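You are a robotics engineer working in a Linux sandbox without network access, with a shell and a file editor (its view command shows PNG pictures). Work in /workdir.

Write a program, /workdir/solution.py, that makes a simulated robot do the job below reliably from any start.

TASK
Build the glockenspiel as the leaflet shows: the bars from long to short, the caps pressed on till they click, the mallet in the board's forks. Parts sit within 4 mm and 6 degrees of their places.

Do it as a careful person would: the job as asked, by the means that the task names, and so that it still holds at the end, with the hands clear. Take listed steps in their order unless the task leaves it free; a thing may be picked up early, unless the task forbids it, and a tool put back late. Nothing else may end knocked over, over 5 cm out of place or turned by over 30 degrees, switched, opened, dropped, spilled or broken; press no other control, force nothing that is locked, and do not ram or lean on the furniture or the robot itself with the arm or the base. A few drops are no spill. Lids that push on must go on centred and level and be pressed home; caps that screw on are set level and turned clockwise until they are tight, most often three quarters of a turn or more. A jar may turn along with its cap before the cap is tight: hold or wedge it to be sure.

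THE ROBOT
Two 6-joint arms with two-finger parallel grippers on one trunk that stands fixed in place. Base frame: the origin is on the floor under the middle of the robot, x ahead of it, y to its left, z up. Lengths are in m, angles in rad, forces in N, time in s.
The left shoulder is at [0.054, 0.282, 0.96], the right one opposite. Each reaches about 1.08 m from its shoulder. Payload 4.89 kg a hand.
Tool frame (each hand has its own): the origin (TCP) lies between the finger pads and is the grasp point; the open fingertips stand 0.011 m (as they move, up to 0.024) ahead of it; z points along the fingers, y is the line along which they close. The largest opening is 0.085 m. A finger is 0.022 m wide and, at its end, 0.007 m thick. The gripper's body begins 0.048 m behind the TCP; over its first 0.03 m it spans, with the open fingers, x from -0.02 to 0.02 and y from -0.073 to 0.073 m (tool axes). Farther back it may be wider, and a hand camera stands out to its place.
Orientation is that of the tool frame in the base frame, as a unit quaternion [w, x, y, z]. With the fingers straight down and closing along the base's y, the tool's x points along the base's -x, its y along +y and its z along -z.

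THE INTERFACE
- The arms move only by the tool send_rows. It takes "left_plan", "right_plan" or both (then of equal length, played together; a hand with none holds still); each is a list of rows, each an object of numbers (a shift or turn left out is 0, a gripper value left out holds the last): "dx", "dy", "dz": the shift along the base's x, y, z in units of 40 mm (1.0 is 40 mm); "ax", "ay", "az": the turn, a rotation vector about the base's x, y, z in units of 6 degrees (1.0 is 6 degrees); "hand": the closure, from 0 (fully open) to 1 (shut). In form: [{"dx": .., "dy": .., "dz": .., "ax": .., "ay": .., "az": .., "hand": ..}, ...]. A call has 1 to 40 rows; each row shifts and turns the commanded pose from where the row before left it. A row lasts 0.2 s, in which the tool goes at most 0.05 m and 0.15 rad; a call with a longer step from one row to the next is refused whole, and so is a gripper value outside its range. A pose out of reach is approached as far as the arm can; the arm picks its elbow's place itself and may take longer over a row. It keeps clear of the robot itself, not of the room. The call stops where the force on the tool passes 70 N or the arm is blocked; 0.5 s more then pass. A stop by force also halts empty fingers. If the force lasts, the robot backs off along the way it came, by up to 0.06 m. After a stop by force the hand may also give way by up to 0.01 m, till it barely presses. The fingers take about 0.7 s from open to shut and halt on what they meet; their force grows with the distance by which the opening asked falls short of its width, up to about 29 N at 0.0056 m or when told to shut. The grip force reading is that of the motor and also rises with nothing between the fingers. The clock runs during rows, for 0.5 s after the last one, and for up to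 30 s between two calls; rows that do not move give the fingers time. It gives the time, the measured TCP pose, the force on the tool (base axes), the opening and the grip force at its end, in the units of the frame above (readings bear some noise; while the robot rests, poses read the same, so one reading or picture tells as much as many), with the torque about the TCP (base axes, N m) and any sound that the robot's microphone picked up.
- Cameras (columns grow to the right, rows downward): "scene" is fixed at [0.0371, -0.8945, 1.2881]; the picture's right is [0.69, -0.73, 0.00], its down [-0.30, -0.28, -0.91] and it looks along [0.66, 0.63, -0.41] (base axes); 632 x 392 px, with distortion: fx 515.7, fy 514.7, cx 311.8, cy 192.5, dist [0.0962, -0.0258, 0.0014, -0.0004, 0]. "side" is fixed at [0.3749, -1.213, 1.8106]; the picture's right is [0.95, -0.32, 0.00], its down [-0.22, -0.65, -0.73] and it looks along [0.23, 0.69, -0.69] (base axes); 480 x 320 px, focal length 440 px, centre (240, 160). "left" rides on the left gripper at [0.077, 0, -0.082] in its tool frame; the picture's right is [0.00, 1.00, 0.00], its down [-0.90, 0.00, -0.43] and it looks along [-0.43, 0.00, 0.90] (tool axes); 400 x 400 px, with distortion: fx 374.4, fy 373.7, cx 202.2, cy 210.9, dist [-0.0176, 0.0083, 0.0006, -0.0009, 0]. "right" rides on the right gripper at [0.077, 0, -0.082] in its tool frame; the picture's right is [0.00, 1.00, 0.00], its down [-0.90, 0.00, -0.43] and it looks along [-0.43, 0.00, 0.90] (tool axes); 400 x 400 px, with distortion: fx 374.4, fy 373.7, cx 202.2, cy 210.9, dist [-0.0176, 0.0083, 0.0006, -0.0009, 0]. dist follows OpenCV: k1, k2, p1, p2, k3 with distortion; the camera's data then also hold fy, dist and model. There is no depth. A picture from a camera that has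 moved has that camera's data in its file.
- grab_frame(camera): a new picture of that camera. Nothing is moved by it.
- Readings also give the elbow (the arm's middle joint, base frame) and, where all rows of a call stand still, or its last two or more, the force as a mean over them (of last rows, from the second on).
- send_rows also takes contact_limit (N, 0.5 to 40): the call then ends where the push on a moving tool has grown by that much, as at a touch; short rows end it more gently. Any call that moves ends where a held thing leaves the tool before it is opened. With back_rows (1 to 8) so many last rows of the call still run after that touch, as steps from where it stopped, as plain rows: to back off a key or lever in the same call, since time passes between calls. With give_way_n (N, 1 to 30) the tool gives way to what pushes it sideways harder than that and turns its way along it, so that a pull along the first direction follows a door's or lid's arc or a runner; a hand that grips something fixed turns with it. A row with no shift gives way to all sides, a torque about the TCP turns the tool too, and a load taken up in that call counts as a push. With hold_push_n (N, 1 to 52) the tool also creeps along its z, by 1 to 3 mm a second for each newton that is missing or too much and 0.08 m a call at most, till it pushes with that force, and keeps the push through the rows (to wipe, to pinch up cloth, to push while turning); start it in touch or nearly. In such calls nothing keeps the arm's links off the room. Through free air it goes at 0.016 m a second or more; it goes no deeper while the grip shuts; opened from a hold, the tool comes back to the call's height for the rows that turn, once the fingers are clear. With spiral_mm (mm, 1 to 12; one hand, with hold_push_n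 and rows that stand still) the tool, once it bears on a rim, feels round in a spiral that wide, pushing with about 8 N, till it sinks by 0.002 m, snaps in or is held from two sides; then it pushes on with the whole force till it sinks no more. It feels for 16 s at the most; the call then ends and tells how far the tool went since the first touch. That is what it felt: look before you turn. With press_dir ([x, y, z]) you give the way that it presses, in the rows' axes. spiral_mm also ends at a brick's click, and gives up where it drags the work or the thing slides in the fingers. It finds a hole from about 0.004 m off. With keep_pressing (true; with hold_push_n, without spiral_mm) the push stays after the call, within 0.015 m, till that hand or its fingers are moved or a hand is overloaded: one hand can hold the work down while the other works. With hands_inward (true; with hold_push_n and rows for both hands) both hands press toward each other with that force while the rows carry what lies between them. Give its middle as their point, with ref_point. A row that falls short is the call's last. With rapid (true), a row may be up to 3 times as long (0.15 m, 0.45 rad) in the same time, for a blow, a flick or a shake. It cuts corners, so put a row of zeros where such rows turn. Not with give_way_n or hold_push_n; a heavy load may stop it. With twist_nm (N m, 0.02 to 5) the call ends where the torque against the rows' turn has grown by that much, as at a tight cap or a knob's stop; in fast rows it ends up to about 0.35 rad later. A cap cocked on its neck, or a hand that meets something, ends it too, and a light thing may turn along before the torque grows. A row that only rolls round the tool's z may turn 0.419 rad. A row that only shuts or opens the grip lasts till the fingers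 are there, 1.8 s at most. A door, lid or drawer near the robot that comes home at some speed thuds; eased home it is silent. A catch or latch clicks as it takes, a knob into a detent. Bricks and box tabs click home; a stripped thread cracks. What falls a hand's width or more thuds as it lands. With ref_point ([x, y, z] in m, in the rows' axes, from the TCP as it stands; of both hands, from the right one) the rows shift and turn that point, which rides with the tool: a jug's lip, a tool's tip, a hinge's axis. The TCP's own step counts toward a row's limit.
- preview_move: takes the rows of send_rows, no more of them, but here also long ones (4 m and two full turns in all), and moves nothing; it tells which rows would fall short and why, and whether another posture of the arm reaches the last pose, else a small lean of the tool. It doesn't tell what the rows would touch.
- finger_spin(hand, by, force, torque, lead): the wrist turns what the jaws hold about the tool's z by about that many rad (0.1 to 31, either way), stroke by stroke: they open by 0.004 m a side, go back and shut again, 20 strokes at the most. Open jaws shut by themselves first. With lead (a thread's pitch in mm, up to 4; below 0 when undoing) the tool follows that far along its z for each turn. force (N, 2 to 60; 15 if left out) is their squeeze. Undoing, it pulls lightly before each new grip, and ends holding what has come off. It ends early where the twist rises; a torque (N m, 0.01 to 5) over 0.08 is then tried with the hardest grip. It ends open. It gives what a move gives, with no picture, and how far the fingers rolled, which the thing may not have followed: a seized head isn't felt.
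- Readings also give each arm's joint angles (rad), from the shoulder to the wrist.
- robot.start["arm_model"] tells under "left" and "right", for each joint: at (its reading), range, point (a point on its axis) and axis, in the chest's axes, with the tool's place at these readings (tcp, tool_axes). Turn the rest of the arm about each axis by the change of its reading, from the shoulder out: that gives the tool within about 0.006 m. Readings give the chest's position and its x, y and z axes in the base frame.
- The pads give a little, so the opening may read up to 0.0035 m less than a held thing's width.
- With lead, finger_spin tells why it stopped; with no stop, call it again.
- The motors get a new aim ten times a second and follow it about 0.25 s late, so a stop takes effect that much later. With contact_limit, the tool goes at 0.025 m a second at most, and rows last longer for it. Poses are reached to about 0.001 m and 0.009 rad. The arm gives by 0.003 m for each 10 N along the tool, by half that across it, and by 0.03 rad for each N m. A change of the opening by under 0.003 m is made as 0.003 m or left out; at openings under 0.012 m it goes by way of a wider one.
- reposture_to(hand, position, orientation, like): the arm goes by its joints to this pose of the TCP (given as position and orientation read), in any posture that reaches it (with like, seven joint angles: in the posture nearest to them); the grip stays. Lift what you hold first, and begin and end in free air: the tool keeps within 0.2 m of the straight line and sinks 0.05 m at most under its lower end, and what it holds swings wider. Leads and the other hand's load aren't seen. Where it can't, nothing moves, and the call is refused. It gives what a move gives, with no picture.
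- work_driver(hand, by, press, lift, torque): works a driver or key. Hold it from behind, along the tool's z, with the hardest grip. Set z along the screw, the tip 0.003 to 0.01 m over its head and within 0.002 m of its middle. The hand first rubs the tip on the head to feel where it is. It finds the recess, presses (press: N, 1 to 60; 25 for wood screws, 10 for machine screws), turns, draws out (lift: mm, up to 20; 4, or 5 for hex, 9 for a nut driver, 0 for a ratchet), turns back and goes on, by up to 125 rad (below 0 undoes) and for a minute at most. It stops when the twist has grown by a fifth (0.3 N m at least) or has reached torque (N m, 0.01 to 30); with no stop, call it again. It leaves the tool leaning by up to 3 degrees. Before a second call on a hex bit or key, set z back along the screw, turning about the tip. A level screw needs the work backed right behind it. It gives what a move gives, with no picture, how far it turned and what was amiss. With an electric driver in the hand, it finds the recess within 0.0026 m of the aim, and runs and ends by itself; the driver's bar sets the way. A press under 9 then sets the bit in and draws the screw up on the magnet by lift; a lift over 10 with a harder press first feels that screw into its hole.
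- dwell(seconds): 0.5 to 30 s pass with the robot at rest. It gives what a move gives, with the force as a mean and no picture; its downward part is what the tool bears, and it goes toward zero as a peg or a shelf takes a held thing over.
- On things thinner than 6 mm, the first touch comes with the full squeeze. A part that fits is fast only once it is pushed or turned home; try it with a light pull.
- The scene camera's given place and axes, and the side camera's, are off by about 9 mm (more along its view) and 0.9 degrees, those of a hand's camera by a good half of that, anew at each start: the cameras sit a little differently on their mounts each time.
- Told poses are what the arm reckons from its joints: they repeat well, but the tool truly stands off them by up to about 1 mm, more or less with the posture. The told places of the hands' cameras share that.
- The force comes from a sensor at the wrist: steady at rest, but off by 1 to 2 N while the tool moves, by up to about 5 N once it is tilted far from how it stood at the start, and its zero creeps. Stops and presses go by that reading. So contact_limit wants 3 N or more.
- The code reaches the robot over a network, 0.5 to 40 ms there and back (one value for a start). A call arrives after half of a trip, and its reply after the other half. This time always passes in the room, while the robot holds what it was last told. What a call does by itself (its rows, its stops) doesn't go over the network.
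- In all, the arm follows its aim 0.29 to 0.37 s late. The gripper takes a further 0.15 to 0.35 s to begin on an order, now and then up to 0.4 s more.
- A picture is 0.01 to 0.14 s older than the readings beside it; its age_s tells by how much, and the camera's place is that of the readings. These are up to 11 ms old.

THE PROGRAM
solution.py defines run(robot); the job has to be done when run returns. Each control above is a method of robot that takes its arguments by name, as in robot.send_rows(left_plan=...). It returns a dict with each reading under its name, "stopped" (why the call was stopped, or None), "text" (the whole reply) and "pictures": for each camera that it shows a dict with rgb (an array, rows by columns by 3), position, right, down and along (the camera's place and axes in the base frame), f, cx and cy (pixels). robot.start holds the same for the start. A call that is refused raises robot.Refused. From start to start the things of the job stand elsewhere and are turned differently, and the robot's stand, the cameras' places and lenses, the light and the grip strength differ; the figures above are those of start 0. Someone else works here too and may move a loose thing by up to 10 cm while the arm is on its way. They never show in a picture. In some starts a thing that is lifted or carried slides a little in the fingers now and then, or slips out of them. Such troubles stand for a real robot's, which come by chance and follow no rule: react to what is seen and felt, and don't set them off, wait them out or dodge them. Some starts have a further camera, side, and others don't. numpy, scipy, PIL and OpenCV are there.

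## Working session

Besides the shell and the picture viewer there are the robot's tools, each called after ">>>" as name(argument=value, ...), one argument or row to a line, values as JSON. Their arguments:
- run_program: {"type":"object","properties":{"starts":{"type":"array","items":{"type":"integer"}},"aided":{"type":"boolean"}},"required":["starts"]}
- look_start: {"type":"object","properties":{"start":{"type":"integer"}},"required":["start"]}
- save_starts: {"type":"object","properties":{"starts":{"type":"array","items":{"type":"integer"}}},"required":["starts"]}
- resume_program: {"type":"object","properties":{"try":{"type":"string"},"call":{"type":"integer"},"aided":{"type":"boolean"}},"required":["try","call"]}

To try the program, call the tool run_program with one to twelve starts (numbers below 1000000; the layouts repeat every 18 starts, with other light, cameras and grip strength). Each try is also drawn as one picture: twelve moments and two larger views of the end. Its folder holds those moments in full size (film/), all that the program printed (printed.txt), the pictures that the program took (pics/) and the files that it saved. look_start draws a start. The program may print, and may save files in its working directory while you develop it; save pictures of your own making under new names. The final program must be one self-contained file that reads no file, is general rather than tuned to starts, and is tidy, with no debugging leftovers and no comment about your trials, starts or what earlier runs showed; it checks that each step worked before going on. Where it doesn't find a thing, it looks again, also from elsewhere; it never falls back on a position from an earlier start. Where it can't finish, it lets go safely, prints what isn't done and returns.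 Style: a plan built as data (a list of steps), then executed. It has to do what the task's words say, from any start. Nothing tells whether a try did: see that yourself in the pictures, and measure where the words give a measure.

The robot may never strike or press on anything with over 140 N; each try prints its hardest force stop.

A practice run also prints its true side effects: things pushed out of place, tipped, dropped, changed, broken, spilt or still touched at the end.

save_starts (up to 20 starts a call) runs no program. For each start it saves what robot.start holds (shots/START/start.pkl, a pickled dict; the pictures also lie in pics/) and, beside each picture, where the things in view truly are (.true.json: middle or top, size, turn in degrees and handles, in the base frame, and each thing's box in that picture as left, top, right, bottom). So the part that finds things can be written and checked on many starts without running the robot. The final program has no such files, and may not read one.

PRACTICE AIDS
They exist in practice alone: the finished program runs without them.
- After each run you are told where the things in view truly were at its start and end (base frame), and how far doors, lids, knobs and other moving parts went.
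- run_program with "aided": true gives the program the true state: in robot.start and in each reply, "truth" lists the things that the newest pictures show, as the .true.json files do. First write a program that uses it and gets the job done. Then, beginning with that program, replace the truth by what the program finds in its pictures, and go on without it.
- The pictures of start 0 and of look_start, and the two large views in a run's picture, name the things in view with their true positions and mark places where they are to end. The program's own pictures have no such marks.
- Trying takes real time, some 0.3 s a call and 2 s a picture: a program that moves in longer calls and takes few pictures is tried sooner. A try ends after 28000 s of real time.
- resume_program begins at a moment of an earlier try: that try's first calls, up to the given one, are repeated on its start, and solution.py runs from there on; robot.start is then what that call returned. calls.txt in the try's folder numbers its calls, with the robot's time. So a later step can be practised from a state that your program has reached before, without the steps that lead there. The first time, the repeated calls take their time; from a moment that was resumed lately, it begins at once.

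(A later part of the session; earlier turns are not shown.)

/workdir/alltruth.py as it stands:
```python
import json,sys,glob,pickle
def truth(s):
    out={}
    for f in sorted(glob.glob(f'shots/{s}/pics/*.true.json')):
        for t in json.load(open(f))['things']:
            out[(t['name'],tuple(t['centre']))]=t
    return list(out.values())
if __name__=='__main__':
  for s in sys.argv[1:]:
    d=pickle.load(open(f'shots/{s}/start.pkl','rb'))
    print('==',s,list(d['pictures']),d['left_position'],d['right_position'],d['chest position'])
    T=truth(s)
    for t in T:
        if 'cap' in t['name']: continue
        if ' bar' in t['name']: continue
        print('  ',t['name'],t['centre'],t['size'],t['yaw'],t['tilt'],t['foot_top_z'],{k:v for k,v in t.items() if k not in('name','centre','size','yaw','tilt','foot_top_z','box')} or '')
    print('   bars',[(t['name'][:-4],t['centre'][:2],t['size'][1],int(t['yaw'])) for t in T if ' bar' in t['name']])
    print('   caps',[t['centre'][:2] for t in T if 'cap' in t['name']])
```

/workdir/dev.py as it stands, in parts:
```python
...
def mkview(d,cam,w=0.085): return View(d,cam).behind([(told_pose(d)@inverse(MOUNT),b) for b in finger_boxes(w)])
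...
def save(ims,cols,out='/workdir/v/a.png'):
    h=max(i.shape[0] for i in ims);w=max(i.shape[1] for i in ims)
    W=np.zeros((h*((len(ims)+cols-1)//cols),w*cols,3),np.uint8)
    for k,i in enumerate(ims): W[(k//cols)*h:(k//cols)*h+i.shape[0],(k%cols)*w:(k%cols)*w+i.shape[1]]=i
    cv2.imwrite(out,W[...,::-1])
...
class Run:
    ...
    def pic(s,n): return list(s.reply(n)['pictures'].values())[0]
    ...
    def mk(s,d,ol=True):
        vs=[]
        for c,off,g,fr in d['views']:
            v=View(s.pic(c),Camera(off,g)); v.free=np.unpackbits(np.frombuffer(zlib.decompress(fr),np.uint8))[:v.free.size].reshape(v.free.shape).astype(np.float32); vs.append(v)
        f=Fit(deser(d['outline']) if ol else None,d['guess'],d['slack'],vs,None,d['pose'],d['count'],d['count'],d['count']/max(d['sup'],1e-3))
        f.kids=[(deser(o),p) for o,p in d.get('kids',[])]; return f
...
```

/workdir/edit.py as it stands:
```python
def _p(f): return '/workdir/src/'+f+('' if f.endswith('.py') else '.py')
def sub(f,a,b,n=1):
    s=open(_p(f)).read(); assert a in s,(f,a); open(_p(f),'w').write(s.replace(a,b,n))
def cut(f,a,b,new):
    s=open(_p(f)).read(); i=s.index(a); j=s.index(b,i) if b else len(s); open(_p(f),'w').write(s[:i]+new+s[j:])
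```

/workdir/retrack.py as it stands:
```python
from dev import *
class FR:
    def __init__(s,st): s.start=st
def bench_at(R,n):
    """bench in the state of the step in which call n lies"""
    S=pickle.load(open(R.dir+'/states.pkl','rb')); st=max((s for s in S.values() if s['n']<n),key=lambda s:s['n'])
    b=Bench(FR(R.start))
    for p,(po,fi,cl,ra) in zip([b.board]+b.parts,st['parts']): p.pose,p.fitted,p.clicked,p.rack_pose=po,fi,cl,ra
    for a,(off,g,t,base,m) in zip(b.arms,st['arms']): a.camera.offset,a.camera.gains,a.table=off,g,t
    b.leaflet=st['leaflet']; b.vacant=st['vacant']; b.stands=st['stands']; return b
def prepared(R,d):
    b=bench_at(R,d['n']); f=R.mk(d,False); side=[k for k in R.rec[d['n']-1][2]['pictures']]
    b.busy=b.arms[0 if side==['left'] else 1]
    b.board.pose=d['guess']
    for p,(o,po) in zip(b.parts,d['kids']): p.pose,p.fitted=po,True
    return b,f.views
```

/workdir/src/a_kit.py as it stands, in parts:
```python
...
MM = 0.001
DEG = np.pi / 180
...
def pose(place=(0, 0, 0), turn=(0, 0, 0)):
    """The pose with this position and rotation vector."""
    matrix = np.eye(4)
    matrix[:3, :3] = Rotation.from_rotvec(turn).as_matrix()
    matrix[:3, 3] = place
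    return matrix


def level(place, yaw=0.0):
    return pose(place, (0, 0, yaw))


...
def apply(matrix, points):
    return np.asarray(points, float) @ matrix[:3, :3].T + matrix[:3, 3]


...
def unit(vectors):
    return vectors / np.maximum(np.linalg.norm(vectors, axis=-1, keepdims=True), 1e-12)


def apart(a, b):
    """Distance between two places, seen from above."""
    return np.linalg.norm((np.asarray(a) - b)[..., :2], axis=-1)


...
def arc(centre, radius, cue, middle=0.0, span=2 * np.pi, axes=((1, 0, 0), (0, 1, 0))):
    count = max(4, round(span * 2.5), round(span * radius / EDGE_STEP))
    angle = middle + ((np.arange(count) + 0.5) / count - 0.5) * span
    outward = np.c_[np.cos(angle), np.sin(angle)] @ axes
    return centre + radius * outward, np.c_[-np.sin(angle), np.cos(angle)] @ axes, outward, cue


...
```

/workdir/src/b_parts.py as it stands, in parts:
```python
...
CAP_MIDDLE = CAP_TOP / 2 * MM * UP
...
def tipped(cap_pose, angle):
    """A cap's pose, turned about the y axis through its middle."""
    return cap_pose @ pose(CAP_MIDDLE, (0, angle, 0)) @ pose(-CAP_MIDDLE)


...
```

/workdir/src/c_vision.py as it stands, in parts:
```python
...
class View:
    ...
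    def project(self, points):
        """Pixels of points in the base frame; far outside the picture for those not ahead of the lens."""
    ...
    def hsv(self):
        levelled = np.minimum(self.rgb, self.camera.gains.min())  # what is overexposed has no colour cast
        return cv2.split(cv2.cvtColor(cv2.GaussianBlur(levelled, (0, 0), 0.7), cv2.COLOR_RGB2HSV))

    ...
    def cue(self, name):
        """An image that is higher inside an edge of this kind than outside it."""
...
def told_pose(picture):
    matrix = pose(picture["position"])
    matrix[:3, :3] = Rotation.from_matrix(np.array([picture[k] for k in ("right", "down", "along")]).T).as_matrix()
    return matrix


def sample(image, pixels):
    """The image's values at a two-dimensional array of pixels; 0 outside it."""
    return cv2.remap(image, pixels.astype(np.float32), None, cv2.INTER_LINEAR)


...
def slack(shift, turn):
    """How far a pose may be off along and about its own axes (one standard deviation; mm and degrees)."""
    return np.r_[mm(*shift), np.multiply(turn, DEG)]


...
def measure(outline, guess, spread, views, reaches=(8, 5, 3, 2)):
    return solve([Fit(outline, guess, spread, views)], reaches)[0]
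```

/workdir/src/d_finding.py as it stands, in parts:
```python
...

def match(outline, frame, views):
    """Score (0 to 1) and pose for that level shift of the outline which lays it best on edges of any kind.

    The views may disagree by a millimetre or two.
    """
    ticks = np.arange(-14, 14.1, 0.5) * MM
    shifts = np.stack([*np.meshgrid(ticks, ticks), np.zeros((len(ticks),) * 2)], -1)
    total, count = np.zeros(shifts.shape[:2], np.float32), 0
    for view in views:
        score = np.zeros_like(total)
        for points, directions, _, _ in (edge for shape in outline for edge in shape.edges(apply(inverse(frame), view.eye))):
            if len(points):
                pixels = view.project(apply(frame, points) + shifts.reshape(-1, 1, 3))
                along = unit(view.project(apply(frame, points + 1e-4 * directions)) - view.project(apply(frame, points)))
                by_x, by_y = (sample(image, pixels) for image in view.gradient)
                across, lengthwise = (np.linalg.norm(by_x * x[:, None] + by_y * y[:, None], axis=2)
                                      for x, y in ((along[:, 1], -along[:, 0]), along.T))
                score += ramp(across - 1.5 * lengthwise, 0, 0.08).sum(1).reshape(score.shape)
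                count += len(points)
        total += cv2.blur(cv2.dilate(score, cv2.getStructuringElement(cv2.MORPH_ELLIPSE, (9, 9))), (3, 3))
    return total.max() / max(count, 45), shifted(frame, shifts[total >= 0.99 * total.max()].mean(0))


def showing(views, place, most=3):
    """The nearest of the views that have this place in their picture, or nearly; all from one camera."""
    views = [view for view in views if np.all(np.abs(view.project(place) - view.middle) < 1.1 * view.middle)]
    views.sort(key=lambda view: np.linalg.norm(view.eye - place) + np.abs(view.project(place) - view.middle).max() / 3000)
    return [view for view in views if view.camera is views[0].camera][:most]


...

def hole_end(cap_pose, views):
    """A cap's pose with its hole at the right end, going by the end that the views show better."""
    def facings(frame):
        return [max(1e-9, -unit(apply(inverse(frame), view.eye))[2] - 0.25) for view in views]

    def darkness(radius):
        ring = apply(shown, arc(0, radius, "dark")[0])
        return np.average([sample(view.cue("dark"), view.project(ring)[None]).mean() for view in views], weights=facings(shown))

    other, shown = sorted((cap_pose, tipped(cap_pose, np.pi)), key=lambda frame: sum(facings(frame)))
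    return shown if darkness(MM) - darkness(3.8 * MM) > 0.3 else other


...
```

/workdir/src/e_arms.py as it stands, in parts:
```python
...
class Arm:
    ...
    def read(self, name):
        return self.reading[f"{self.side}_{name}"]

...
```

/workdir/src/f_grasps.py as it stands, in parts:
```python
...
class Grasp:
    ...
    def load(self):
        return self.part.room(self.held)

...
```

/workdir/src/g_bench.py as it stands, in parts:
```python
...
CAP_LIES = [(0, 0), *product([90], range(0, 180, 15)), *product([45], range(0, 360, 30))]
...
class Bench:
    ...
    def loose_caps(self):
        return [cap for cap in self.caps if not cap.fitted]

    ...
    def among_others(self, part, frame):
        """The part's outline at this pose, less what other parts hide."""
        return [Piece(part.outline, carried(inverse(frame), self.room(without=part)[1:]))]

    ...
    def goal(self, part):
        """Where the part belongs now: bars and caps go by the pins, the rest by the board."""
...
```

View /workdir/v/a.png

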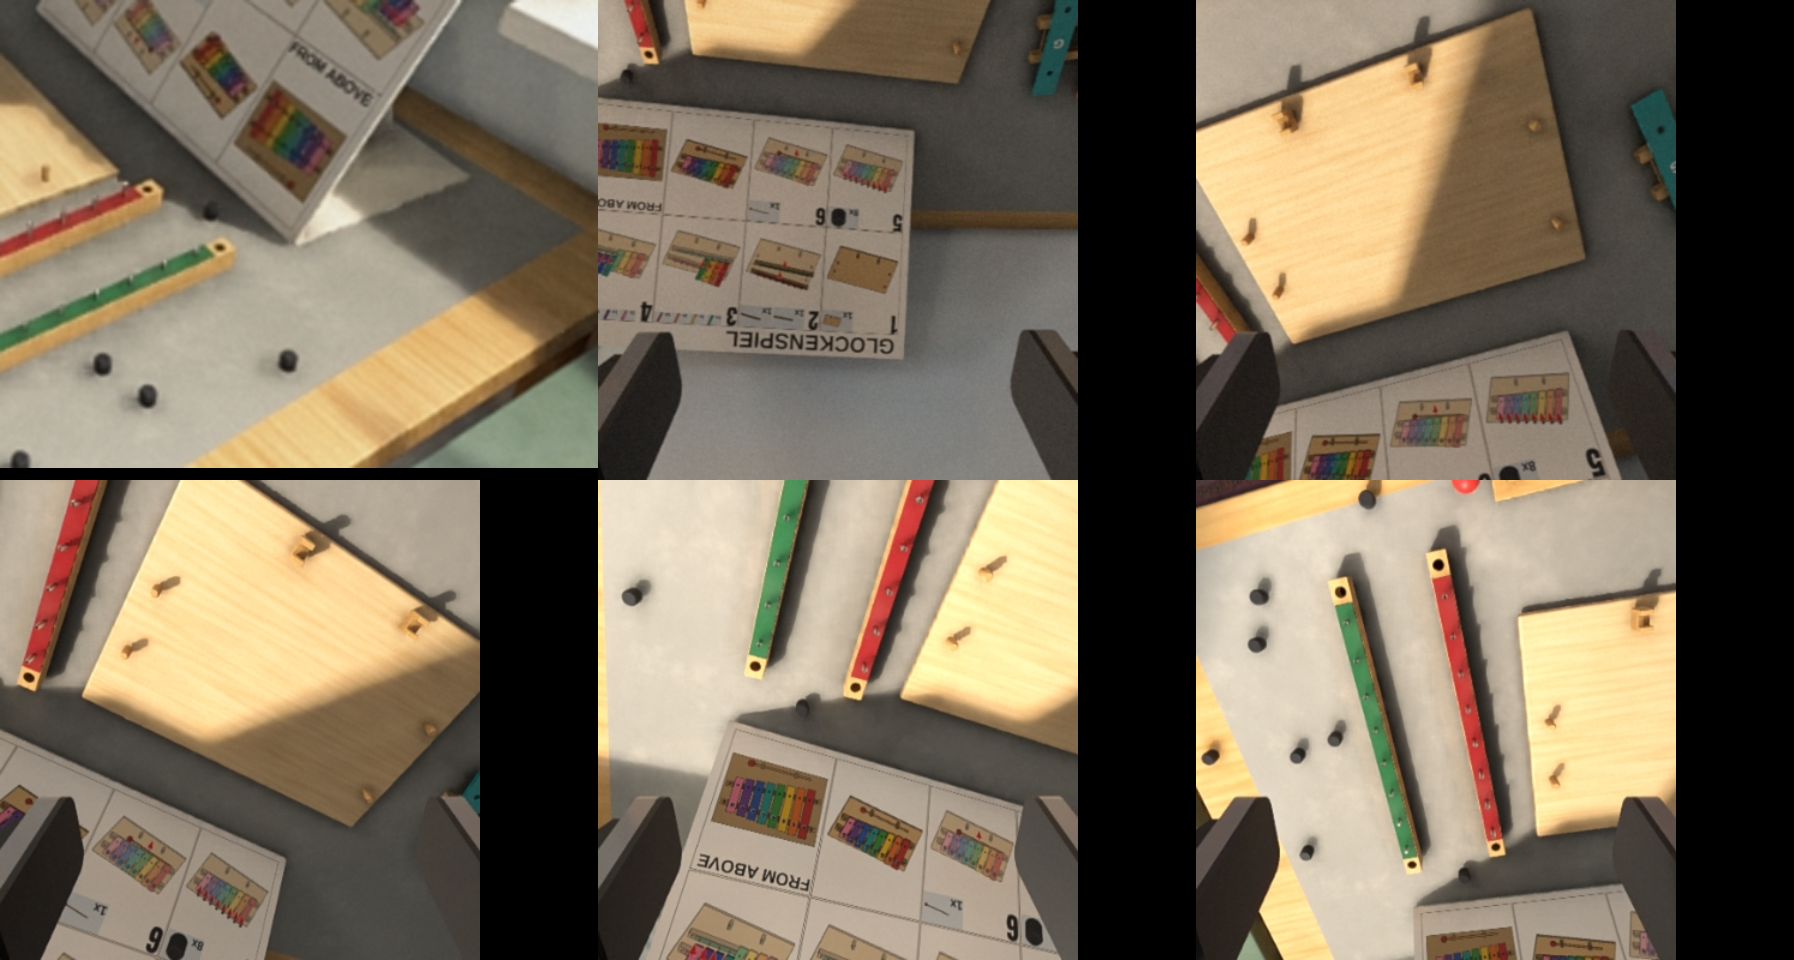

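```bash
cd /workdir && grep -n "(10[0-9][0-9]\.[0-9] -2[0-9][0-9]\|(99[0-9]\.[0-9] -2[2-5][0-9]" runs/026_start111/log.txt | grep "fit\|exam" | cut -c1-150 | head -30; cat > t41.py <<'E'
from retrack import *
R=Run('026_start111'); b=bench_at(R,400)
ims=[]
for n in [n for n in sorted(R.png) if 296<n<=302]:
    side=list(R.rec[n-1][2]['pictures'])[0]; v=mkview(R.pic(n),b.arms[side=='right'].camera)
    ims.append(cv2.resize(v.picture['rgb'],None,fx=1.3,fy=1.3))
for n in (52,58,296):
    side=list(R.rec[n-1][2]['pictures'])[0]; v=mkview(R.pic(n),b.arms[side=='right'].camera)
    p=v.project(np.array([1.002,-0.24,0.726])).astype(int); print(n,p)
    c=lambda im:cv2.resize(im[max(0,p[1]-30):p[1]+30,max(0,p[0]-60):p[0]+60],None,fx=4.3,fy=4.3,interpolation=cv2.INTER_NEAREST)
    ims.append(np.vstack([c(v.picture['rgb']),c(np.uint8(np.dstack([v.cue('black')]*3)*255))]))
save(ims,3)
E
python3 t41.py; cat tstock.py
```

```text
276:examined #186 (1030.1 -295.0 719.9|y0.0 t0.0) 0.50 False
371:  fit candidates cap 8 [296] (1002.3 -240.6 719.9|y0.0 t0.0) d (3.70 -2.89 0.02|0.00 0.00 0.00) sup 0.81 n20
375:examined #302 (1002.3 -240.6 719.9|y0.0 t0.0) 0.64 False
1066:  fit candidates cap 8 [787] (994.1 -232.9 720.0|y-0.0 t0.0) d (5.45 -1.51 0.04|0.00 0.00 -0.00) sup 0.57 n15
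1071:examined #793 (994.1 -232.9 720.0|y-0.0 t0.0) 0.65 False
1164:  fit candidates cap 8 [853] (1003.7 -238.0 719.9|y0.0 t0.0) d (1.97 -1.55 0.01|-0.00 0.00 0.00) sup 0.65 n10
1173:  fit candidates cap 8 [853] (1003.7 -238.0 719.9|y0.0 t0.0) d (1.97 -1.55 0.01|-0.00 0.00 0.00) sup 0.65 n10
1179:examined #865 (1003.7 -238.0 719.9|y0.0 t0.0) 0.63 False
1281:examined #915 (1030.3 -294.1 719.9|y-0.0 t0.0) 0.49 False
1608:  fit candidates cap 1 [1175, 1177, 1181] (1002.5 -241.2 719.9|y-0.0 t0.0) d (4.39 -2.33 0.01|-0.00 0.00 -0.01) sup 0.90 n70
1611:  fit candidates cap 1 [1175, 1177, 1179] (1030.5 -293.7 719.9|y-0.0 t0.0) d (2.32 -0.80 0.01|0.00 0.00 -0.00) sup 0.56 n39
1620:examined #1187 (1002.5 -241.2 719.9|y-0.0 t0.0) 0.66 False
1757:  fit candidates cap 8 [1251] (1030.8 -293.6 719.9|y0.0 t0.0) d (2.58 0.16 0.01|0.00 0.00 0.00) sup 0.57 n13
1761:  fit candidates cap 8 [1251] (1030.8 -293.6 719.9|y0.0 t0.0) d (2.58 0.16 0.01|0.00 0.00 0.00) sup 0.57 n13
1766:examined #1260 (1030.8 -293.6 719.9|y0.0 t0.0) 0.47 False
2063:  fit candidates cap 8 [1508] (1004.5 -238.3 719.9|y-0.0 t0.0) d (2.77 -1.94 0.01|0.00 0.00 -0.00) sup 0.69 n10
2072:  fit candidates cap 8 [1508] (1004.5 -238.3 719.9|y-0.0 t0.0) d (2.77 -1.94 0.01|0.00 0.00 -0.00) sup 0.69 n10
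2078:examined #1520 (1004.5 -238.3 719.9|y-0.0 t0.0) 0.61 False
2241:  fit candidates cap 8 [1632] (1029.6 -290.7 719.9|y-0.0 t0.0) d (2.20 -1.61 0.02|0.00 0.00 -0.00) sup 0.61 n16
2247:examined #1638 (1029.6 -290.7 719.9|y-0.0 t0.0) 0.48 False
2433:  fit candidates cap 8 [1782] (994.5 -233.3 719.9|y0.0 t0.0) d (0.54 3.74 0.01|-0.00 0.00 0.01) sup 0.61 n15
2437:examined #1788 (994.5 -233.3 719.9|y0.0 t0.0) 0.70 False
52 [171 188]
58 [224 328]
296 [167 214]
# replay take_stock on recorded views: python3 tstock.py RUN[:k] ...
from retrack import *
from alltruth import truth
import time
def stock_views(R,b,k):
    ds=[d for d in R.fits if d['who']=='track' and len(d['views'])==4 and not any(0 for _ in ())]
    # a take_stock is a track with >=3 views directly after a long series of pictures
    out=[]
    L=open(R.dir+'/log.txt').read().split('\n')
    import re
    for d in R.fits:
        if d['who']!='track': continue
        n=d['n']; m=n; calls=[]
        while m>0:
            name,kw,r=R.rec[m-1]
            if name=='grab_frame': calls.append(m)
            elif any(f['n']==m for f in R.fits): break
            if name=='grab_frame' and m!=n and any(f['n']==m for f in R.fits): calls.pop(); break
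            m-=1
        if len(calls)>=9: out.append((n,sorted(calls)))
    return out
def views_of(R,b,calls):
    vs=[]
    for c in calls:
        side=list(R.rec[c-1][2]['pictures'])[0]
        if side=='scene': continue
        vs.append(mkview(R.pic(c),b.arms[side=='right'].camera))
    return vs
if __name__=='__main__':
  for a in sys.argv[1:]:
    name,k=(a.split(':')+['0'])[:2]; R=Run(name); S=stock_views(R,None,0); n,calls=S[int(k)]
    b=bench_at(R,n); b.busy=b.arms[0]
    if int(k)==0: calls=calls[-12:]
    vs=views_of(R,b,calls)
    for p in b.parts:
        if p.fitted and p.pose is None: p.pose=b.goal(p)
    b.tour=lambda arm,looks,c,vs=vs,b=b: vs if arm is b.arms[0] else []
    t=time.process_time(); b.take_stock(); t=time.process_time()-t
    T=[x for x in truth(int(R.dir.split('start')[-1])%18) if x['name']=='pin cap']
    out=[]
    for c in b.caps:
        if c.fitted: continue
        if c.pose is None: out.append('None'); continue
        e=min(apart(apply(c.pose,CAP_MIDDLE),np.array(x['centre'])) for x in T)*1000
        out.append("%.0f,%.0f"%tuple(c.pose[:2,3]*1000)+("" if tilt_of(c.pose)<.1 and abs(c.pose[2,3]-.72)<.004 else fmt(c.pose)))
    print(a,len(S),n,len(vs),'%.1fs'%t,'missing',[p.name for p in b.parts if p.pose is None and p.kind!='cap'],' '.join(out))
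    for t in truth(int(R.dir.split('start')[-1])%18):
        nm=t['name'].replace('felted ',''); p=[p for p in b.parts if p.name==nm]
        if p and p[0].pose is not None and not p[0].fitted and apart(p[0].pose[:3,3],np.array(t['centre']))>0.006: print('   OFF',nm,t['centre'],fmt(p[0].pose))
```

View /workdir/v/a.png

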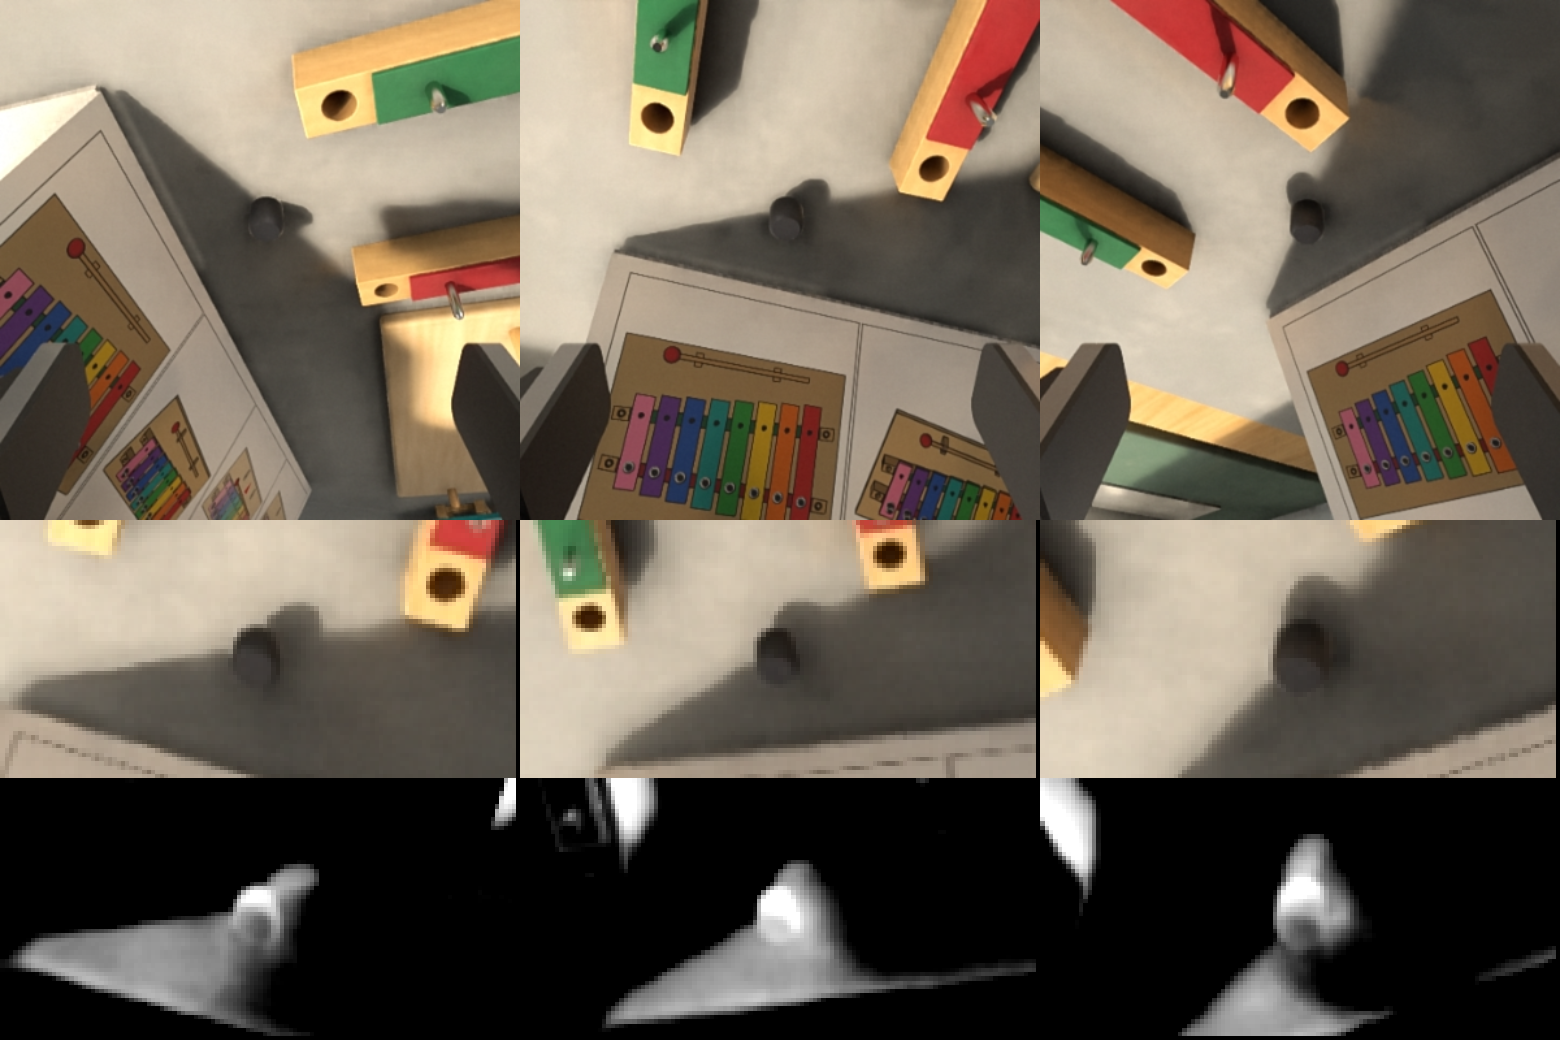

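```bash
cd /workdir && ls runs | tr '\n' ' '; for d in runs/*; do n=$(grep -c "^examined" $d/log.txt 2>/dev/null); p=$(ls $d/pics 2>/dev/null | wc -l); t=$(grep "^examined" $d/log.txt 2>/dev/null | grep -c True); if [ "${n:-0}" -gt 0 ]; then echo "$d n=$n true=$t pics=$p"; fi; done; cat texam.py | head -40
```

```text
002_start1 003_start0 004_start0 006_start0 007_start0 008_start0 009_start18 009_start35 010_start18 011_start18 012_start18 013_start18 014_start18 015_start18 016_start1 016_start2 016_start3 016_start4 017_start4 018_start12 018_start14 018_start17 018_start3 018_start5 018_start9 019_start17 020_start27 020_start30 020_start53 020_start6 020_start7 020_start8 021_start8 022_start8 023_start8 024_start10 024_start11 024_start13 024_start15 024_start16 024_start24 024_start25 024_start36 025_start0 025_start1 025_start2 025_start3 025_start4 025_start5 026_start100 026_start101 026_start102 026_start103 026_start104 026_start105 026_start106 026_start107 026_start108 026_start109 026_start110 026_start111 runs/023_start8 n=10 true=8 pics=234
runs/024_start10 n=4 true=4 pics=330
runs/024_start13 n=51 true=3 pics=594
runs/024_start16 n=1 true=1 pics=320
runs/024_start25 n=3 true=3 pics=418
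runs/026_start101 n=1 true=1 pics=294
runs/026_start104 n=2 true=2 pics=324
runs/026_start111 n=152 true=0 pics=1550
# replay examine on recorded close views: python3 texam.py RUN
from retrack import *
import re,time
R=Run(sys.argv[1]); L=open(R.dir+'/log.txt').read().split('\n')
# triples of pictures taken at ~0.19 m: found by the camera's height
trip=[]; gs=sorted(R.png)
def aim(n):
    p=R.rec[n-1][2]['pictures']; p=list(p.values())[0]; T=told_pose(p); return apply(T,(0,-0.08*.19,.19))
i=0
while i<len(gs)-2:
    a=[aim(n) for n in gs[i:i+3]]
    if max(np.linalg.norm(x-a[0]) for x in a)<0.004 and a[0][2]<0.78: trip.append((gs[i:i+3],a[0])); i+=3
    else: i+=1
seen=[]
for calls,m in trip:
    if sum(apart(m,s)<0.006 for s in seen)>=1: continue
    seen.append(m); b=bench_at(R,calls[0]); side=list(R.rec[calls[0]-1][2]['pictures'])[0]; b.busy=b.arms[side=='right']
    vs=[mkview(R.pic(c),b.busy.camera) for c in calls]; b.tour=lambda *a:vs
    for c in b.loose_caps: c.pose=None
    cap=b.loose_caps[-1]; cap.pose=level(m-CAP_MIDDLE)
    t=time.process_time(); ok=b.examine(cap); t=time.process_time()-t
    print(calls[0],np.round(m*1000),'%.1fs'%t,np.round(b.dbg[0],2),ok,np.round(apply(b.dbg[1],CAP_MIDDLE)*1000,1),np.round((cap.pose if ok else b.dbg[1])[:3,2],2))
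```

```bash
cd /workdir && cat > exset.py <<'E'
from retrack import *
import re
def cases(names):
    for name in names:
        R=Run(name); gs=sorted(R.png)
        def aim(n): return apply(told_pose(list(R.rec[n-1][2]['pictures'].values())[0]),(0,-0.08*.19,.19))
        for l in open(R.dir+'/log.txt'):
            m=re.match(r'examined #(\d+) \((\S+) (\S+) (\S+)\|.*\) (\S+) (\w+)',l)
            if not m: continue
            n=int(m[1]); last=[g for g in gs if g<=n][-3:]; mid=aim(last[-1]); calls=[g for g in last if np.linalg.norm(aim(g)-mid)<0.005]
            b=bench_at(R,n); side=list(R.rec[calls[0]-1][2]['pictures'])[0]; b.busy=b.arms[side=='right']
            for p in b.parts:
                if p.fitted and p.pose is None: p.pose=b.goal(p)
            for c in b.loose_caps: c.pose=None
            vs=[mkview(R.pic(c),b.busy.camera) for c in calls]
            place=np.array([float(m[i]) for i in (2,3,4)])/1000
            true=m[6]=='True' or (name=='026_start111' and apart(place,(1.0,-0.238,0))<0.012)
            yield name,n,b,vs,place,true,float(m[5])
NAMES=['023_start8','024_start10','024_start13','024_start16','024_start25','026_start101','026_start104','026_start111']
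if __name__=='__main__':
    out=[]
    for name,n,b,vs,place,true,old in cases(NAMES):
        cap=b.loose_caps[-1]; middle=place+CAP_MIDDLE
        lies = [tipped(level((*middle[:2], rest), yaw * DEG), tip * DEG) for rest in b.table + np.array(cap.rests) if abs(rest - middle[2]) < 20 * MM for tip, yaw in CAP_LIES]
        res=sorted((match(b.among_others(cap, lie), lie, vs) for lie in lies),key=lambda t:-t[0])
        out.append((name,n,res[:6])); print(name,n,true,old,round(res[0][0],2),len(vs),flush=True)
    pickle.dump(out,open('v/exset.pkl','wb'))
E
time python3 exset.py > v/exset.txt; grep True v/exset.txt | awk '{printf "%s/%s/%s ", $2,$4,$5}'; echo; grep False v/exset.txt | sort -k5 -n -r | head -12
```

```text
7/0.92/0.92 21/0.96/0.96 39/0.95/0.95 55/1.0/1.0 93/0.86/0.86 110/1.0/1.0 144/0.93/0.93 185/1.0/1.0 421/0.97/0.97 437/0.99/0.99 453/1.0/1.0 477/0.95/0.95 356/0.99/0.99 412/0.96/0.96 526/1.0/1.0 366/1.0/1.0 453/0.75/0.75 469/0.87/0.88 485/0.98/0.97 346/1.0/1.0 366/0.95/0.96 382/1.0/1.0 302/0.64/0.64 793/0.65/0.65 865/0.63/0.62 1187/0.66/0.66 1520/0.61/0.61 1788/0.7/0.7 
026_start111 1389 False 0.64 0.65 3
026_start111 279 False 0.68 0.64 3
026_start111 1759 False 0.64 0.64 2
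026_start111 992 False 0.63 0.63 2
026_start111 1755 False 0.62 0.63 3
026_start111 171 False 0.65 0.63 3
024_start13 453 False 0.6 0.63 3
026_start111 982 False 0.62 0.62 3
026_start111 964 False 0.63 0.62 3
026_start111 159 False 0.61 0.62 3
026_start111 1317 False 0.63 0.62 3
023_start8 137 False 0.66 0.62 3
real	5m59.284s
user	5m56.501s
sys	0m2.737s
```

```bash
cd /workdir && cat > t42.py <<'E'
from exset import *
D={(a,b):r for a,b,r in pickle.load(open('v/exset.pkl','rb'))}
rows=[]; crops=[]
for name,n,b,vs,place,true,old in cases(NAMES):
    cap=b.loose_caps[-1]; sc,po=D[name,n][0]
    f=measure(b.among_others(cap,po),po,slack((1.5,1.5,0.7),(0.1,0.1,0.1)),vs,(3,2))
    per=[measure(b.among_others(cap,po),po,slack((1.5,1.5,0.7),(0.1,0.1,0.1)),[v],(5,3,2)).support for v in vs]
    mid=apply(po,CAP_MIDDLE); fe=[]
    for v in vs:
        s=unit(v.eye-mid); a=unit(np.cross(s,(0.6,0.8,0))); ax=(a,np.cross(s,a))
        inner=np.vstack([arc(mid,r*MM,'',axes=ax)[0] for r in (1.5,3,4.5)]); outer=np.vstack([arc(mid,r*MM,'',axes=ax)[0] for r in (11,14)])
        h,sa,va=v.hsv; g=lambda im,P:sample(im,v.project(P)[None])[0]
        fe.append((np.median(g(va,inner)),np.median(g(va,outer)),np.percentile(g(va,outer),20),np.median(g(sa,inner)),np.percentile(g(va*sa,inner),85),np.median(va)))
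    fe=np.array(fe); rows.append((name,n,true,sc,f.support,np.mean(per),np.mean(fe[:,0]/fe[:,1]),np.max(fe[:,0]/fe[:,1]),fe[:,3].mean(),np.mean(fe[:,4]/fe[:,5]),np.mean(fe[:,0]/fe[:,5])))
    v=vs[len(vs)//2]; p=np.clip(v.project(mid).astype(int),40,360); crops.append(cv2.resize(v.picture['rgb'][p[1]-40:p[1]+40,p[0]-40:p[0]+40],None,fx=1.5,fy=1.5))
pickle.dump((rows,crops),open('v/exfeat.pkl','wb'))
print('name n true match sup per ratio ratiomax sat chroma shade')
for r in rows:
    if r[2]: print(r[0],r[1],*np.round(r[3:],2))
print()
F=[r for r in rows if not r[2]]
for r in sorted(F,key=lambda r:-r[3]-r[5])[:22]: print(r[0],r[1],*np.round(r[3:],2))
o=sorted(range(len(rows)),key=lambda i:(not rows[i][2],-rows[i][3]-rows[i][5]))[:56]
save([crops[i] for i in o],14)
E
python3 t42.py
```

```text
name n true match sup per ratio ratiomax sat chroma shade
023_start8 7 0.92 0.69 0.93 0.42 0.46 0.12 0.13 0.39
023_start8 21 0.96 0.94 0.93 0.41 0.57 0.08 0.06 0.4
023_start8 39 0.95 0.95 0.97 0.38 0.39 0.09 0.04 0.34
023_start8 55 1.0 1.0 1.0 0.46 0.53 0.09 0.05 0.43
023_start8 93 0.86 0.58 0.86 0.26 0.28 0.08 0.08 0.34
023_start8 110 1.0 0.99 1.0 0.45 0.51 0.09 0.05 0.41
023_start8 144 0.93 1.0 0.98 0.26 0.31 0.04 0.02 0.28
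023_start8 185 1.0 1.0 1.0 0.37 0.44 0.08 0.05 0.35
024_start10 421 0.97 0.86 0.97 0.39 0.46 0.05 0.03 0.41
024_start10 437 0.99 0.99 0.99 0.35 0.37 0.06 0.03 0.35
024_start10 453 1.0 0.98 1.0 0.45 0.5 0.05 0.03 0.47
024_start10 477 0.95 1.0 1.0 0.45 0.5 0.06 0.03 0.34
024_start13 356 0.99 1.0 1.0 0.31 0.32 0.1 0.09 0.38
024_start13 412 0.96 1.0 1.0 0.34 0.34 0.08 0.07 0.41
024_start13 526 1.0 1.0 1.0 0.34 0.38 0.08 0.09 0.41
024_start16 366 1.0 0.79 1.0 0.33 0.45 0.07 0.04 0.34
024_start25 453 0.75 0.61 0.66 0.55 0.6 0.07 0.05 0.38
024_start25 469 0.88 0.88 0.89 0.33 0.46 0.07 0.04 0.32
024_start25 485 0.97 0.94 1.0 0.33 0.37 0.07 0.04 0.31
026_start101 346 1.0 1.0 1.0 0.36 0.41 0.04 0.02 0.36
026_start104 366 0.96 0.93 0.93 0.38 0.54 0.06 0.03 0.35
026_start104 382 1.0 1.0 1.0 0.35 0.39 0.06 0.04 0.34
026_start111 302 0.64 0.81 0.8 0.83 0.96 0.08 0.04 0.41
026_start111 793 0.65 0.81 0.83 0.74 0.85 0.06 0.03 0.35
026_start111 865 0.62 0.34 0.58 0.72 0.89 0.06 0.03 0.35
026_start111 1187 0.66 0.77 0.77 0.73 0.86 0.06 0.03 0.35
026_start111 1520 0.61 0.8 0.8 0.73 0.84 0.06 0.03 0.35
026_start111 1788 0.7 0.83 0.8 0.74 0.87 0.06 0.03 0.34

026_start111 1685 0.56 0.54 0.61 0.32 0.42 0.63 0.67 0.39
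026_start111 1564 0.5 0.66 0.66 0.49 0.49 0.41 0.05 0.11
026_start111 1399 0.56 0.54 0.59 0.23 0.28 0.51 0.4 0.28
026_start111 1072 0.58 0.51 0.54 0.28 0.35 0.54 0.42 0.32
026_start111 1015 0.55 0.25 0.51 0.41 0.49 0.66 0.57 0.63
024_start13 571 0.52 0.21 0.53 0.46 0.71 0.22 0.08 0.34
026_start111 1405 0.56 0.48 0.47 0.29 0.39 0.6 0.61 0.35
024_start13 552 0.47 0.49 0.53 1.49 1.56 0.29 0.45 1.52
026_start111 1281 0.52 0.38 0.47 0.89 0.99 0.37 0.3 0.68
026_start111 1213 0.51 0.33 0.47 0.5 0.62 0.41 0.23 0.48
026_start111 145 0.51 0.27 0.45 0.54 0.67 0.07 0.04 0.36
024_start13 125 0.51 0.35 0.46 0.27 0.32 0.12 0.04 0.32
026_start111 1389 0.65 0.2 0.32 1.79 1.94 0.45 0.59 1.26
024_start13 82 0.53 0.42 0.44 0.93 1.24 0.5 0.46 0.85
026_start111 80 0.53 0.19 0.43 0.99 1.05 0.64 0.66 0.93
026_start111 714 0.54 0.25 0.43 1.07 1.53 0.29 0.36 0.91
026_start111 942 0.61 0.14 0.35 1.66 1.73 0.35 0.57 1.47
026_start111 958 0.6 0.31 0.35 1.76 1.92 0.46 0.59 1.23
024_start13 534 0.54 0.38 0.42 0.64 0.8 0.29 0.24 0.64
026_start111 1646 0.46 0.42 0.49 1.15 1.3 0.4 0.58 1.25
026_start111 826 0.55 0.41 0.4 1.13 1.57 0.25 0.44 0.88
024_start13 546 0.53 0.43 0.41 0.95 1.31 0.5 0.47 0.88
```

View /workdir/v/a.png

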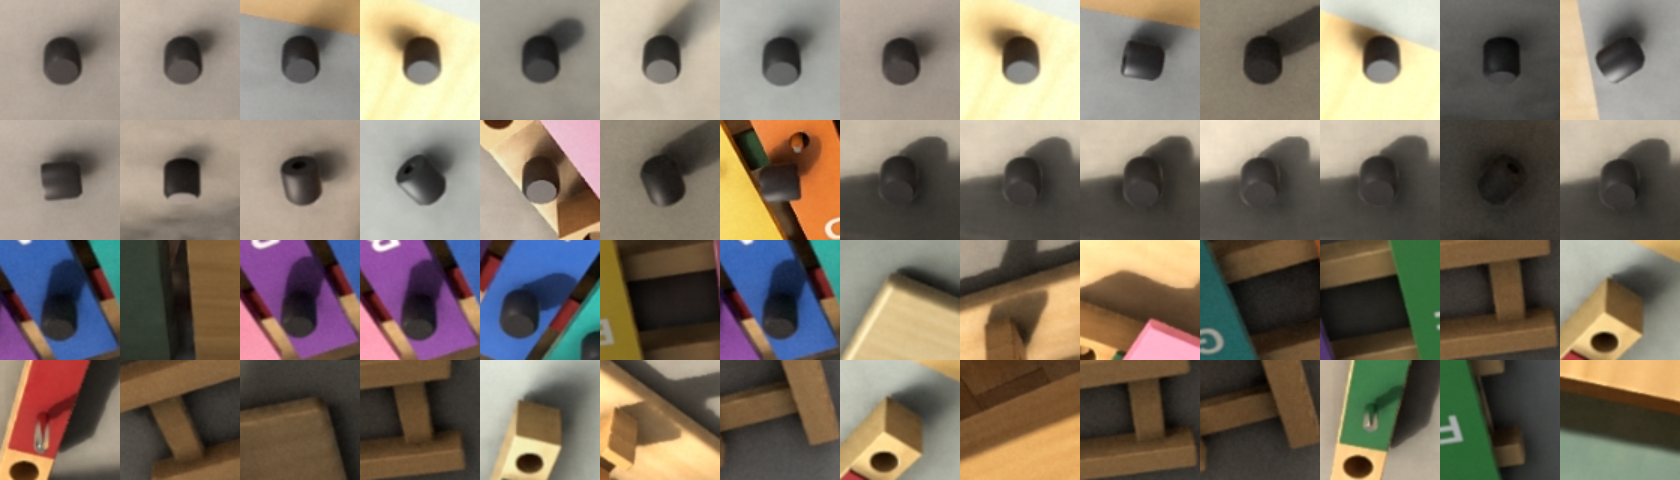

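```bash
cd /workdir && python3 - <<'E'
import pickle,numpy as np
rows,_=pickle.load(open('v/exfeat.pkl','rb'))
F=[r for r in rows if not r[2]]
print(len(F),sum(r[8]<0.25 for r in F))
for r in sorted([r for r in F if r[8]<0.27],key=lambda r:-r[3])[:14]: print(r[0],r[1],*np.round(r[3:],2))
E
```

```text
196 21
026_start111 826 0.55 0.41 0.4 1.13 1.57 0.25 0.44 0.88
026_start111 1607 0.55 0.24 0.31 1.11 1.56 0.27 0.47 0.84
024_start13 364 0.53 0.32 0.34 1.69 1.94 0.24 0.36 1.32
024_start13 571 0.52 0.21 0.53 0.46 0.71 0.22 0.08 0.34
024_start13 66 0.52 0.32 0.29 1.53 1.89 0.26 0.39 1.35
024_start13 212 0.52 0.37 0.39 0.67 0.82 0.23 0.25 0.69
026_start111 145 0.51 0.27 0.45 0.54 0.67 0.07 0.04 0.36
024_start13 125 0.51 0.35 0.46 0.27 0.32 0.12 0.04 0.32
026_start111 211 0.51 0.29 0.32 0.69 0.91 0.04 0.03 0.39
026_start111 186 0.5 0.36 0.38 0.48 0.48 0.02 0.01 0.55
026_start111 915 0.49 0.25 0.38 0.5 0.51 0.02 0.01 0.51
026_start111 1294 0.48 0.09 0.21 0.59 0.62 0.26 0.12 0.37
026_start111 1638 0.48 0.34 0.29 0.5 0.51 0.03 0.02 0.51
026_start111 1260 0.47 0.31 0.31 0.51 0.53 0.03 0.02 0.53
```

```bash
cd /workdir && cat > t43.py <<'E'
from exset import *
import inspect
D={(a,b):r for a,b,r in pickle.load(open('v/exset.pkl','rb'))}
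rows,_=pickle.load(open('v/exfeat.pkl','rb')); sat={(r[0],r[1]):r[8] for r in rows}
src=open('src/d_finding.py').read(); src=src[src.index('def match'):src.index('def showing')]
M={}
for k,(a,b) in {'base':('0, 0.08','1.5'),'.05':('0, 0.05','1.5'),'.03':('0, 0.03','1.5'),'.03/2.5':('0, 0.03','2.5'),'.02/3':('0, 0.02','3')}.items():
    g=dict(globals()); exec(src.replace('0, 0.08',a).replace('1.5 * lengthwise',b+' * lengthwise'),g); M[k]=g['match']
res=[]
for name,n,b,vs,place,true,old in cases(NAMES):
    if not true and sat[name,n]>0.3: continue
    cap=b.loose_caps[-1]
    res.append((true,n,[max(m(b.among_others(cap,po),po,vs)[0] for _,po in D[name,n][:4]) for m in M.values()]))
for i,k in enumerate(M):
    print(k,'true',np.round(sorted(r[2][i] for r in res if r[0])[:9],2),'false',np.round(sorted((r[2][i] for r in res if not r[0]),reverse=True)[:6],2))
E
python3 t43.py
```

```text
base true [0.62 0.62 0.64 0.65 0.67 0.7  0.74 0.86 0.88] false [0.64 0.64 0.64 0.63 0.58 0.54]
.05 true [0.71 0.72 0.73 0.73 0.73 0.78 0.8  0.9  0.91] false [0.69 0.69 0.69 0.68 0.62 0.61]
.03 true [0.76 0.79 0.8  0.8  0.82 0.83 0.83 0.91 0.93] false [0.74 0.74 0.73 0.73 0.69 0.68]
.03/2.5 true [0.64 0.64 0.67 0.67 0.7  0.72 0.74 0.77 0.85] false [0.61 0.59 0.59 0.58 0.57 0.56]
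.02/3 true [0.62 0.63 0.66 0.67 0.69 0.7  0.71 0.72 0.84] false [0.6  0.58 0.57 0.57 0.56 0.55]
```

```bash
cd /workdir && python3 - <<'E'
from edit import *
sub('d_finding','''def hole_end(cap_pose, views):''','''def tint(cap_pose, views):
    """How much colour the views show where a cap's middle would be; a cap has next to none."""
    ring = apply(cap_pose, CAP_MIDDLE) + arc(0, 3 * MM, "dark")[0]
    return np.median([sample(view.hsv[1], view.project(ring)[None]) for view in views])


def hole_end(cap_pose, views):''')
E
cat > t44.py <<'E'
from exset import *
T=[];F=[]
for name,n,b,vs,place,true,old in cases(NAMES):
    pass_=None
D={(a,b):r for a,b,r in pickle.load(open('v/exset.pkl','rb'))}
for name,n,b,vs,place,true,old in cases(NAMES):
    (T if true else F).append(tint(D[name,n][0][1],vs))
print('close true',np.round(sorted(T)[-6:],2),'false<.25',sum(f<.25 for f in F),len(F))
for d in sorted(glob.glob('runs/02[456]*')):
    R=Run(d[5:]); S=pickle.load(open(R.dir+'/states.pkl','rb')); st=S['fit the red rail']; caps=[p[0] for p in st['parts'][11:19] if p[0] is not None]
    out=[]
    for f in R.fits:
        if f['who']=='candidates' and f['name'].startswith('cap') and f['n']<=st['n'] and f['sup']>0.75 and any(apart(f['pose'][:3,3],c[:3,3])<0.002 for c in caps):
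            g=R.mk(f,False); out.append(max(tint(g.pose,[v]) for v in g.views if np.all(np.abs(v.project(g.pose[:3,3])-200)<190)))
    print(d[5:],len(out),np.round(sorted(out)[-3:],2),end=' | ')
E
python3 t44.py
```

```text
close true [0.09 0.09 0.09 0.1  0.12 0.13] false<.25 17 196
024_start10 8 [0.06 0.07 0.07] | 024_start11 8 [0.05 0.06 0.06] | Traceback (most recent call last):
  File "/workdir/t44.py", line 10, in <module>
    R=Run(d[5:]); S=pickle.load(open(R.dir+'/states.pkl','rb')); st=S['fit the red rail']; caps=[p[0] for p in st['parts'][11:19] if p[0] is not None]
                                                                    ~^^^^^^^^^^^^^^^^^^^^
KeyError: 'fit the red rail'
```

```bash
cd /workdir && cat > t44.py <<'E'
from retrack import *
for d in sorted(glob.glob('runs/02[456]*')):
    R=Run(d[5:]); S=pickle.load(open(R.dir+'/states.pkl','rb'))
    if 'fit the red rail' not in S: continue
    st=S['fit the red rail']; caps=[p[0] for p in st['parts'][11:19] if p[0] is not None]
    out=[]; sup=[]
    for f in R.fits:
        if f['who']=='candidates' and f['name'].startswith('cap') and f['n']<=st['n'] and f['sup']>0.75 and any(apart(f['pose'][:3,3],c[:3,3])<0.002 for c in caps):
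            g=R.mk(f,False); out.append(max(tint(g.pose,[v]) for v in g.views if np.all(np.abs(v.project(g.pose[:3,3])-200)<195))); sup.append(f['sup'])
    print(d[9:],len(out),np.round(max(out),2),np.round(min(sup),2),end=' | ')
E
python3 t44.py
```

```text
start10 8 0.07 0.94 | start11 8 0.06 1.0 | start15 8 0.09 0.8 | start16 8 0.16 0.98 | start24 8 0.07 0.92 | start25 8 0.13 0.93 | start36 8 0.09 0.95 | start0 8 0.07 1.0 | start1 8 0.11 0.94 | start2 8 0.11 0.97 | start3 8 0.23 0.94 | start4 8 0.06 1.0 | start5 8 0.11 0.98 | start100 8 0.07 0.94 | start101 8 0.07 0.94 | start102 8 0.07 0.96 | start103 8 0.2 0.83 | start104 8 0.09 0.97 | start105 8 0.07 1.0 | start106 8 0.13 1.0 | start107 8 0.12 0.97 | start108 8 0.07 1.0 | start109 8 0.07 0.99 | start110 8 0.38 0.91 | start111 7 0.25 0.98 | 
```

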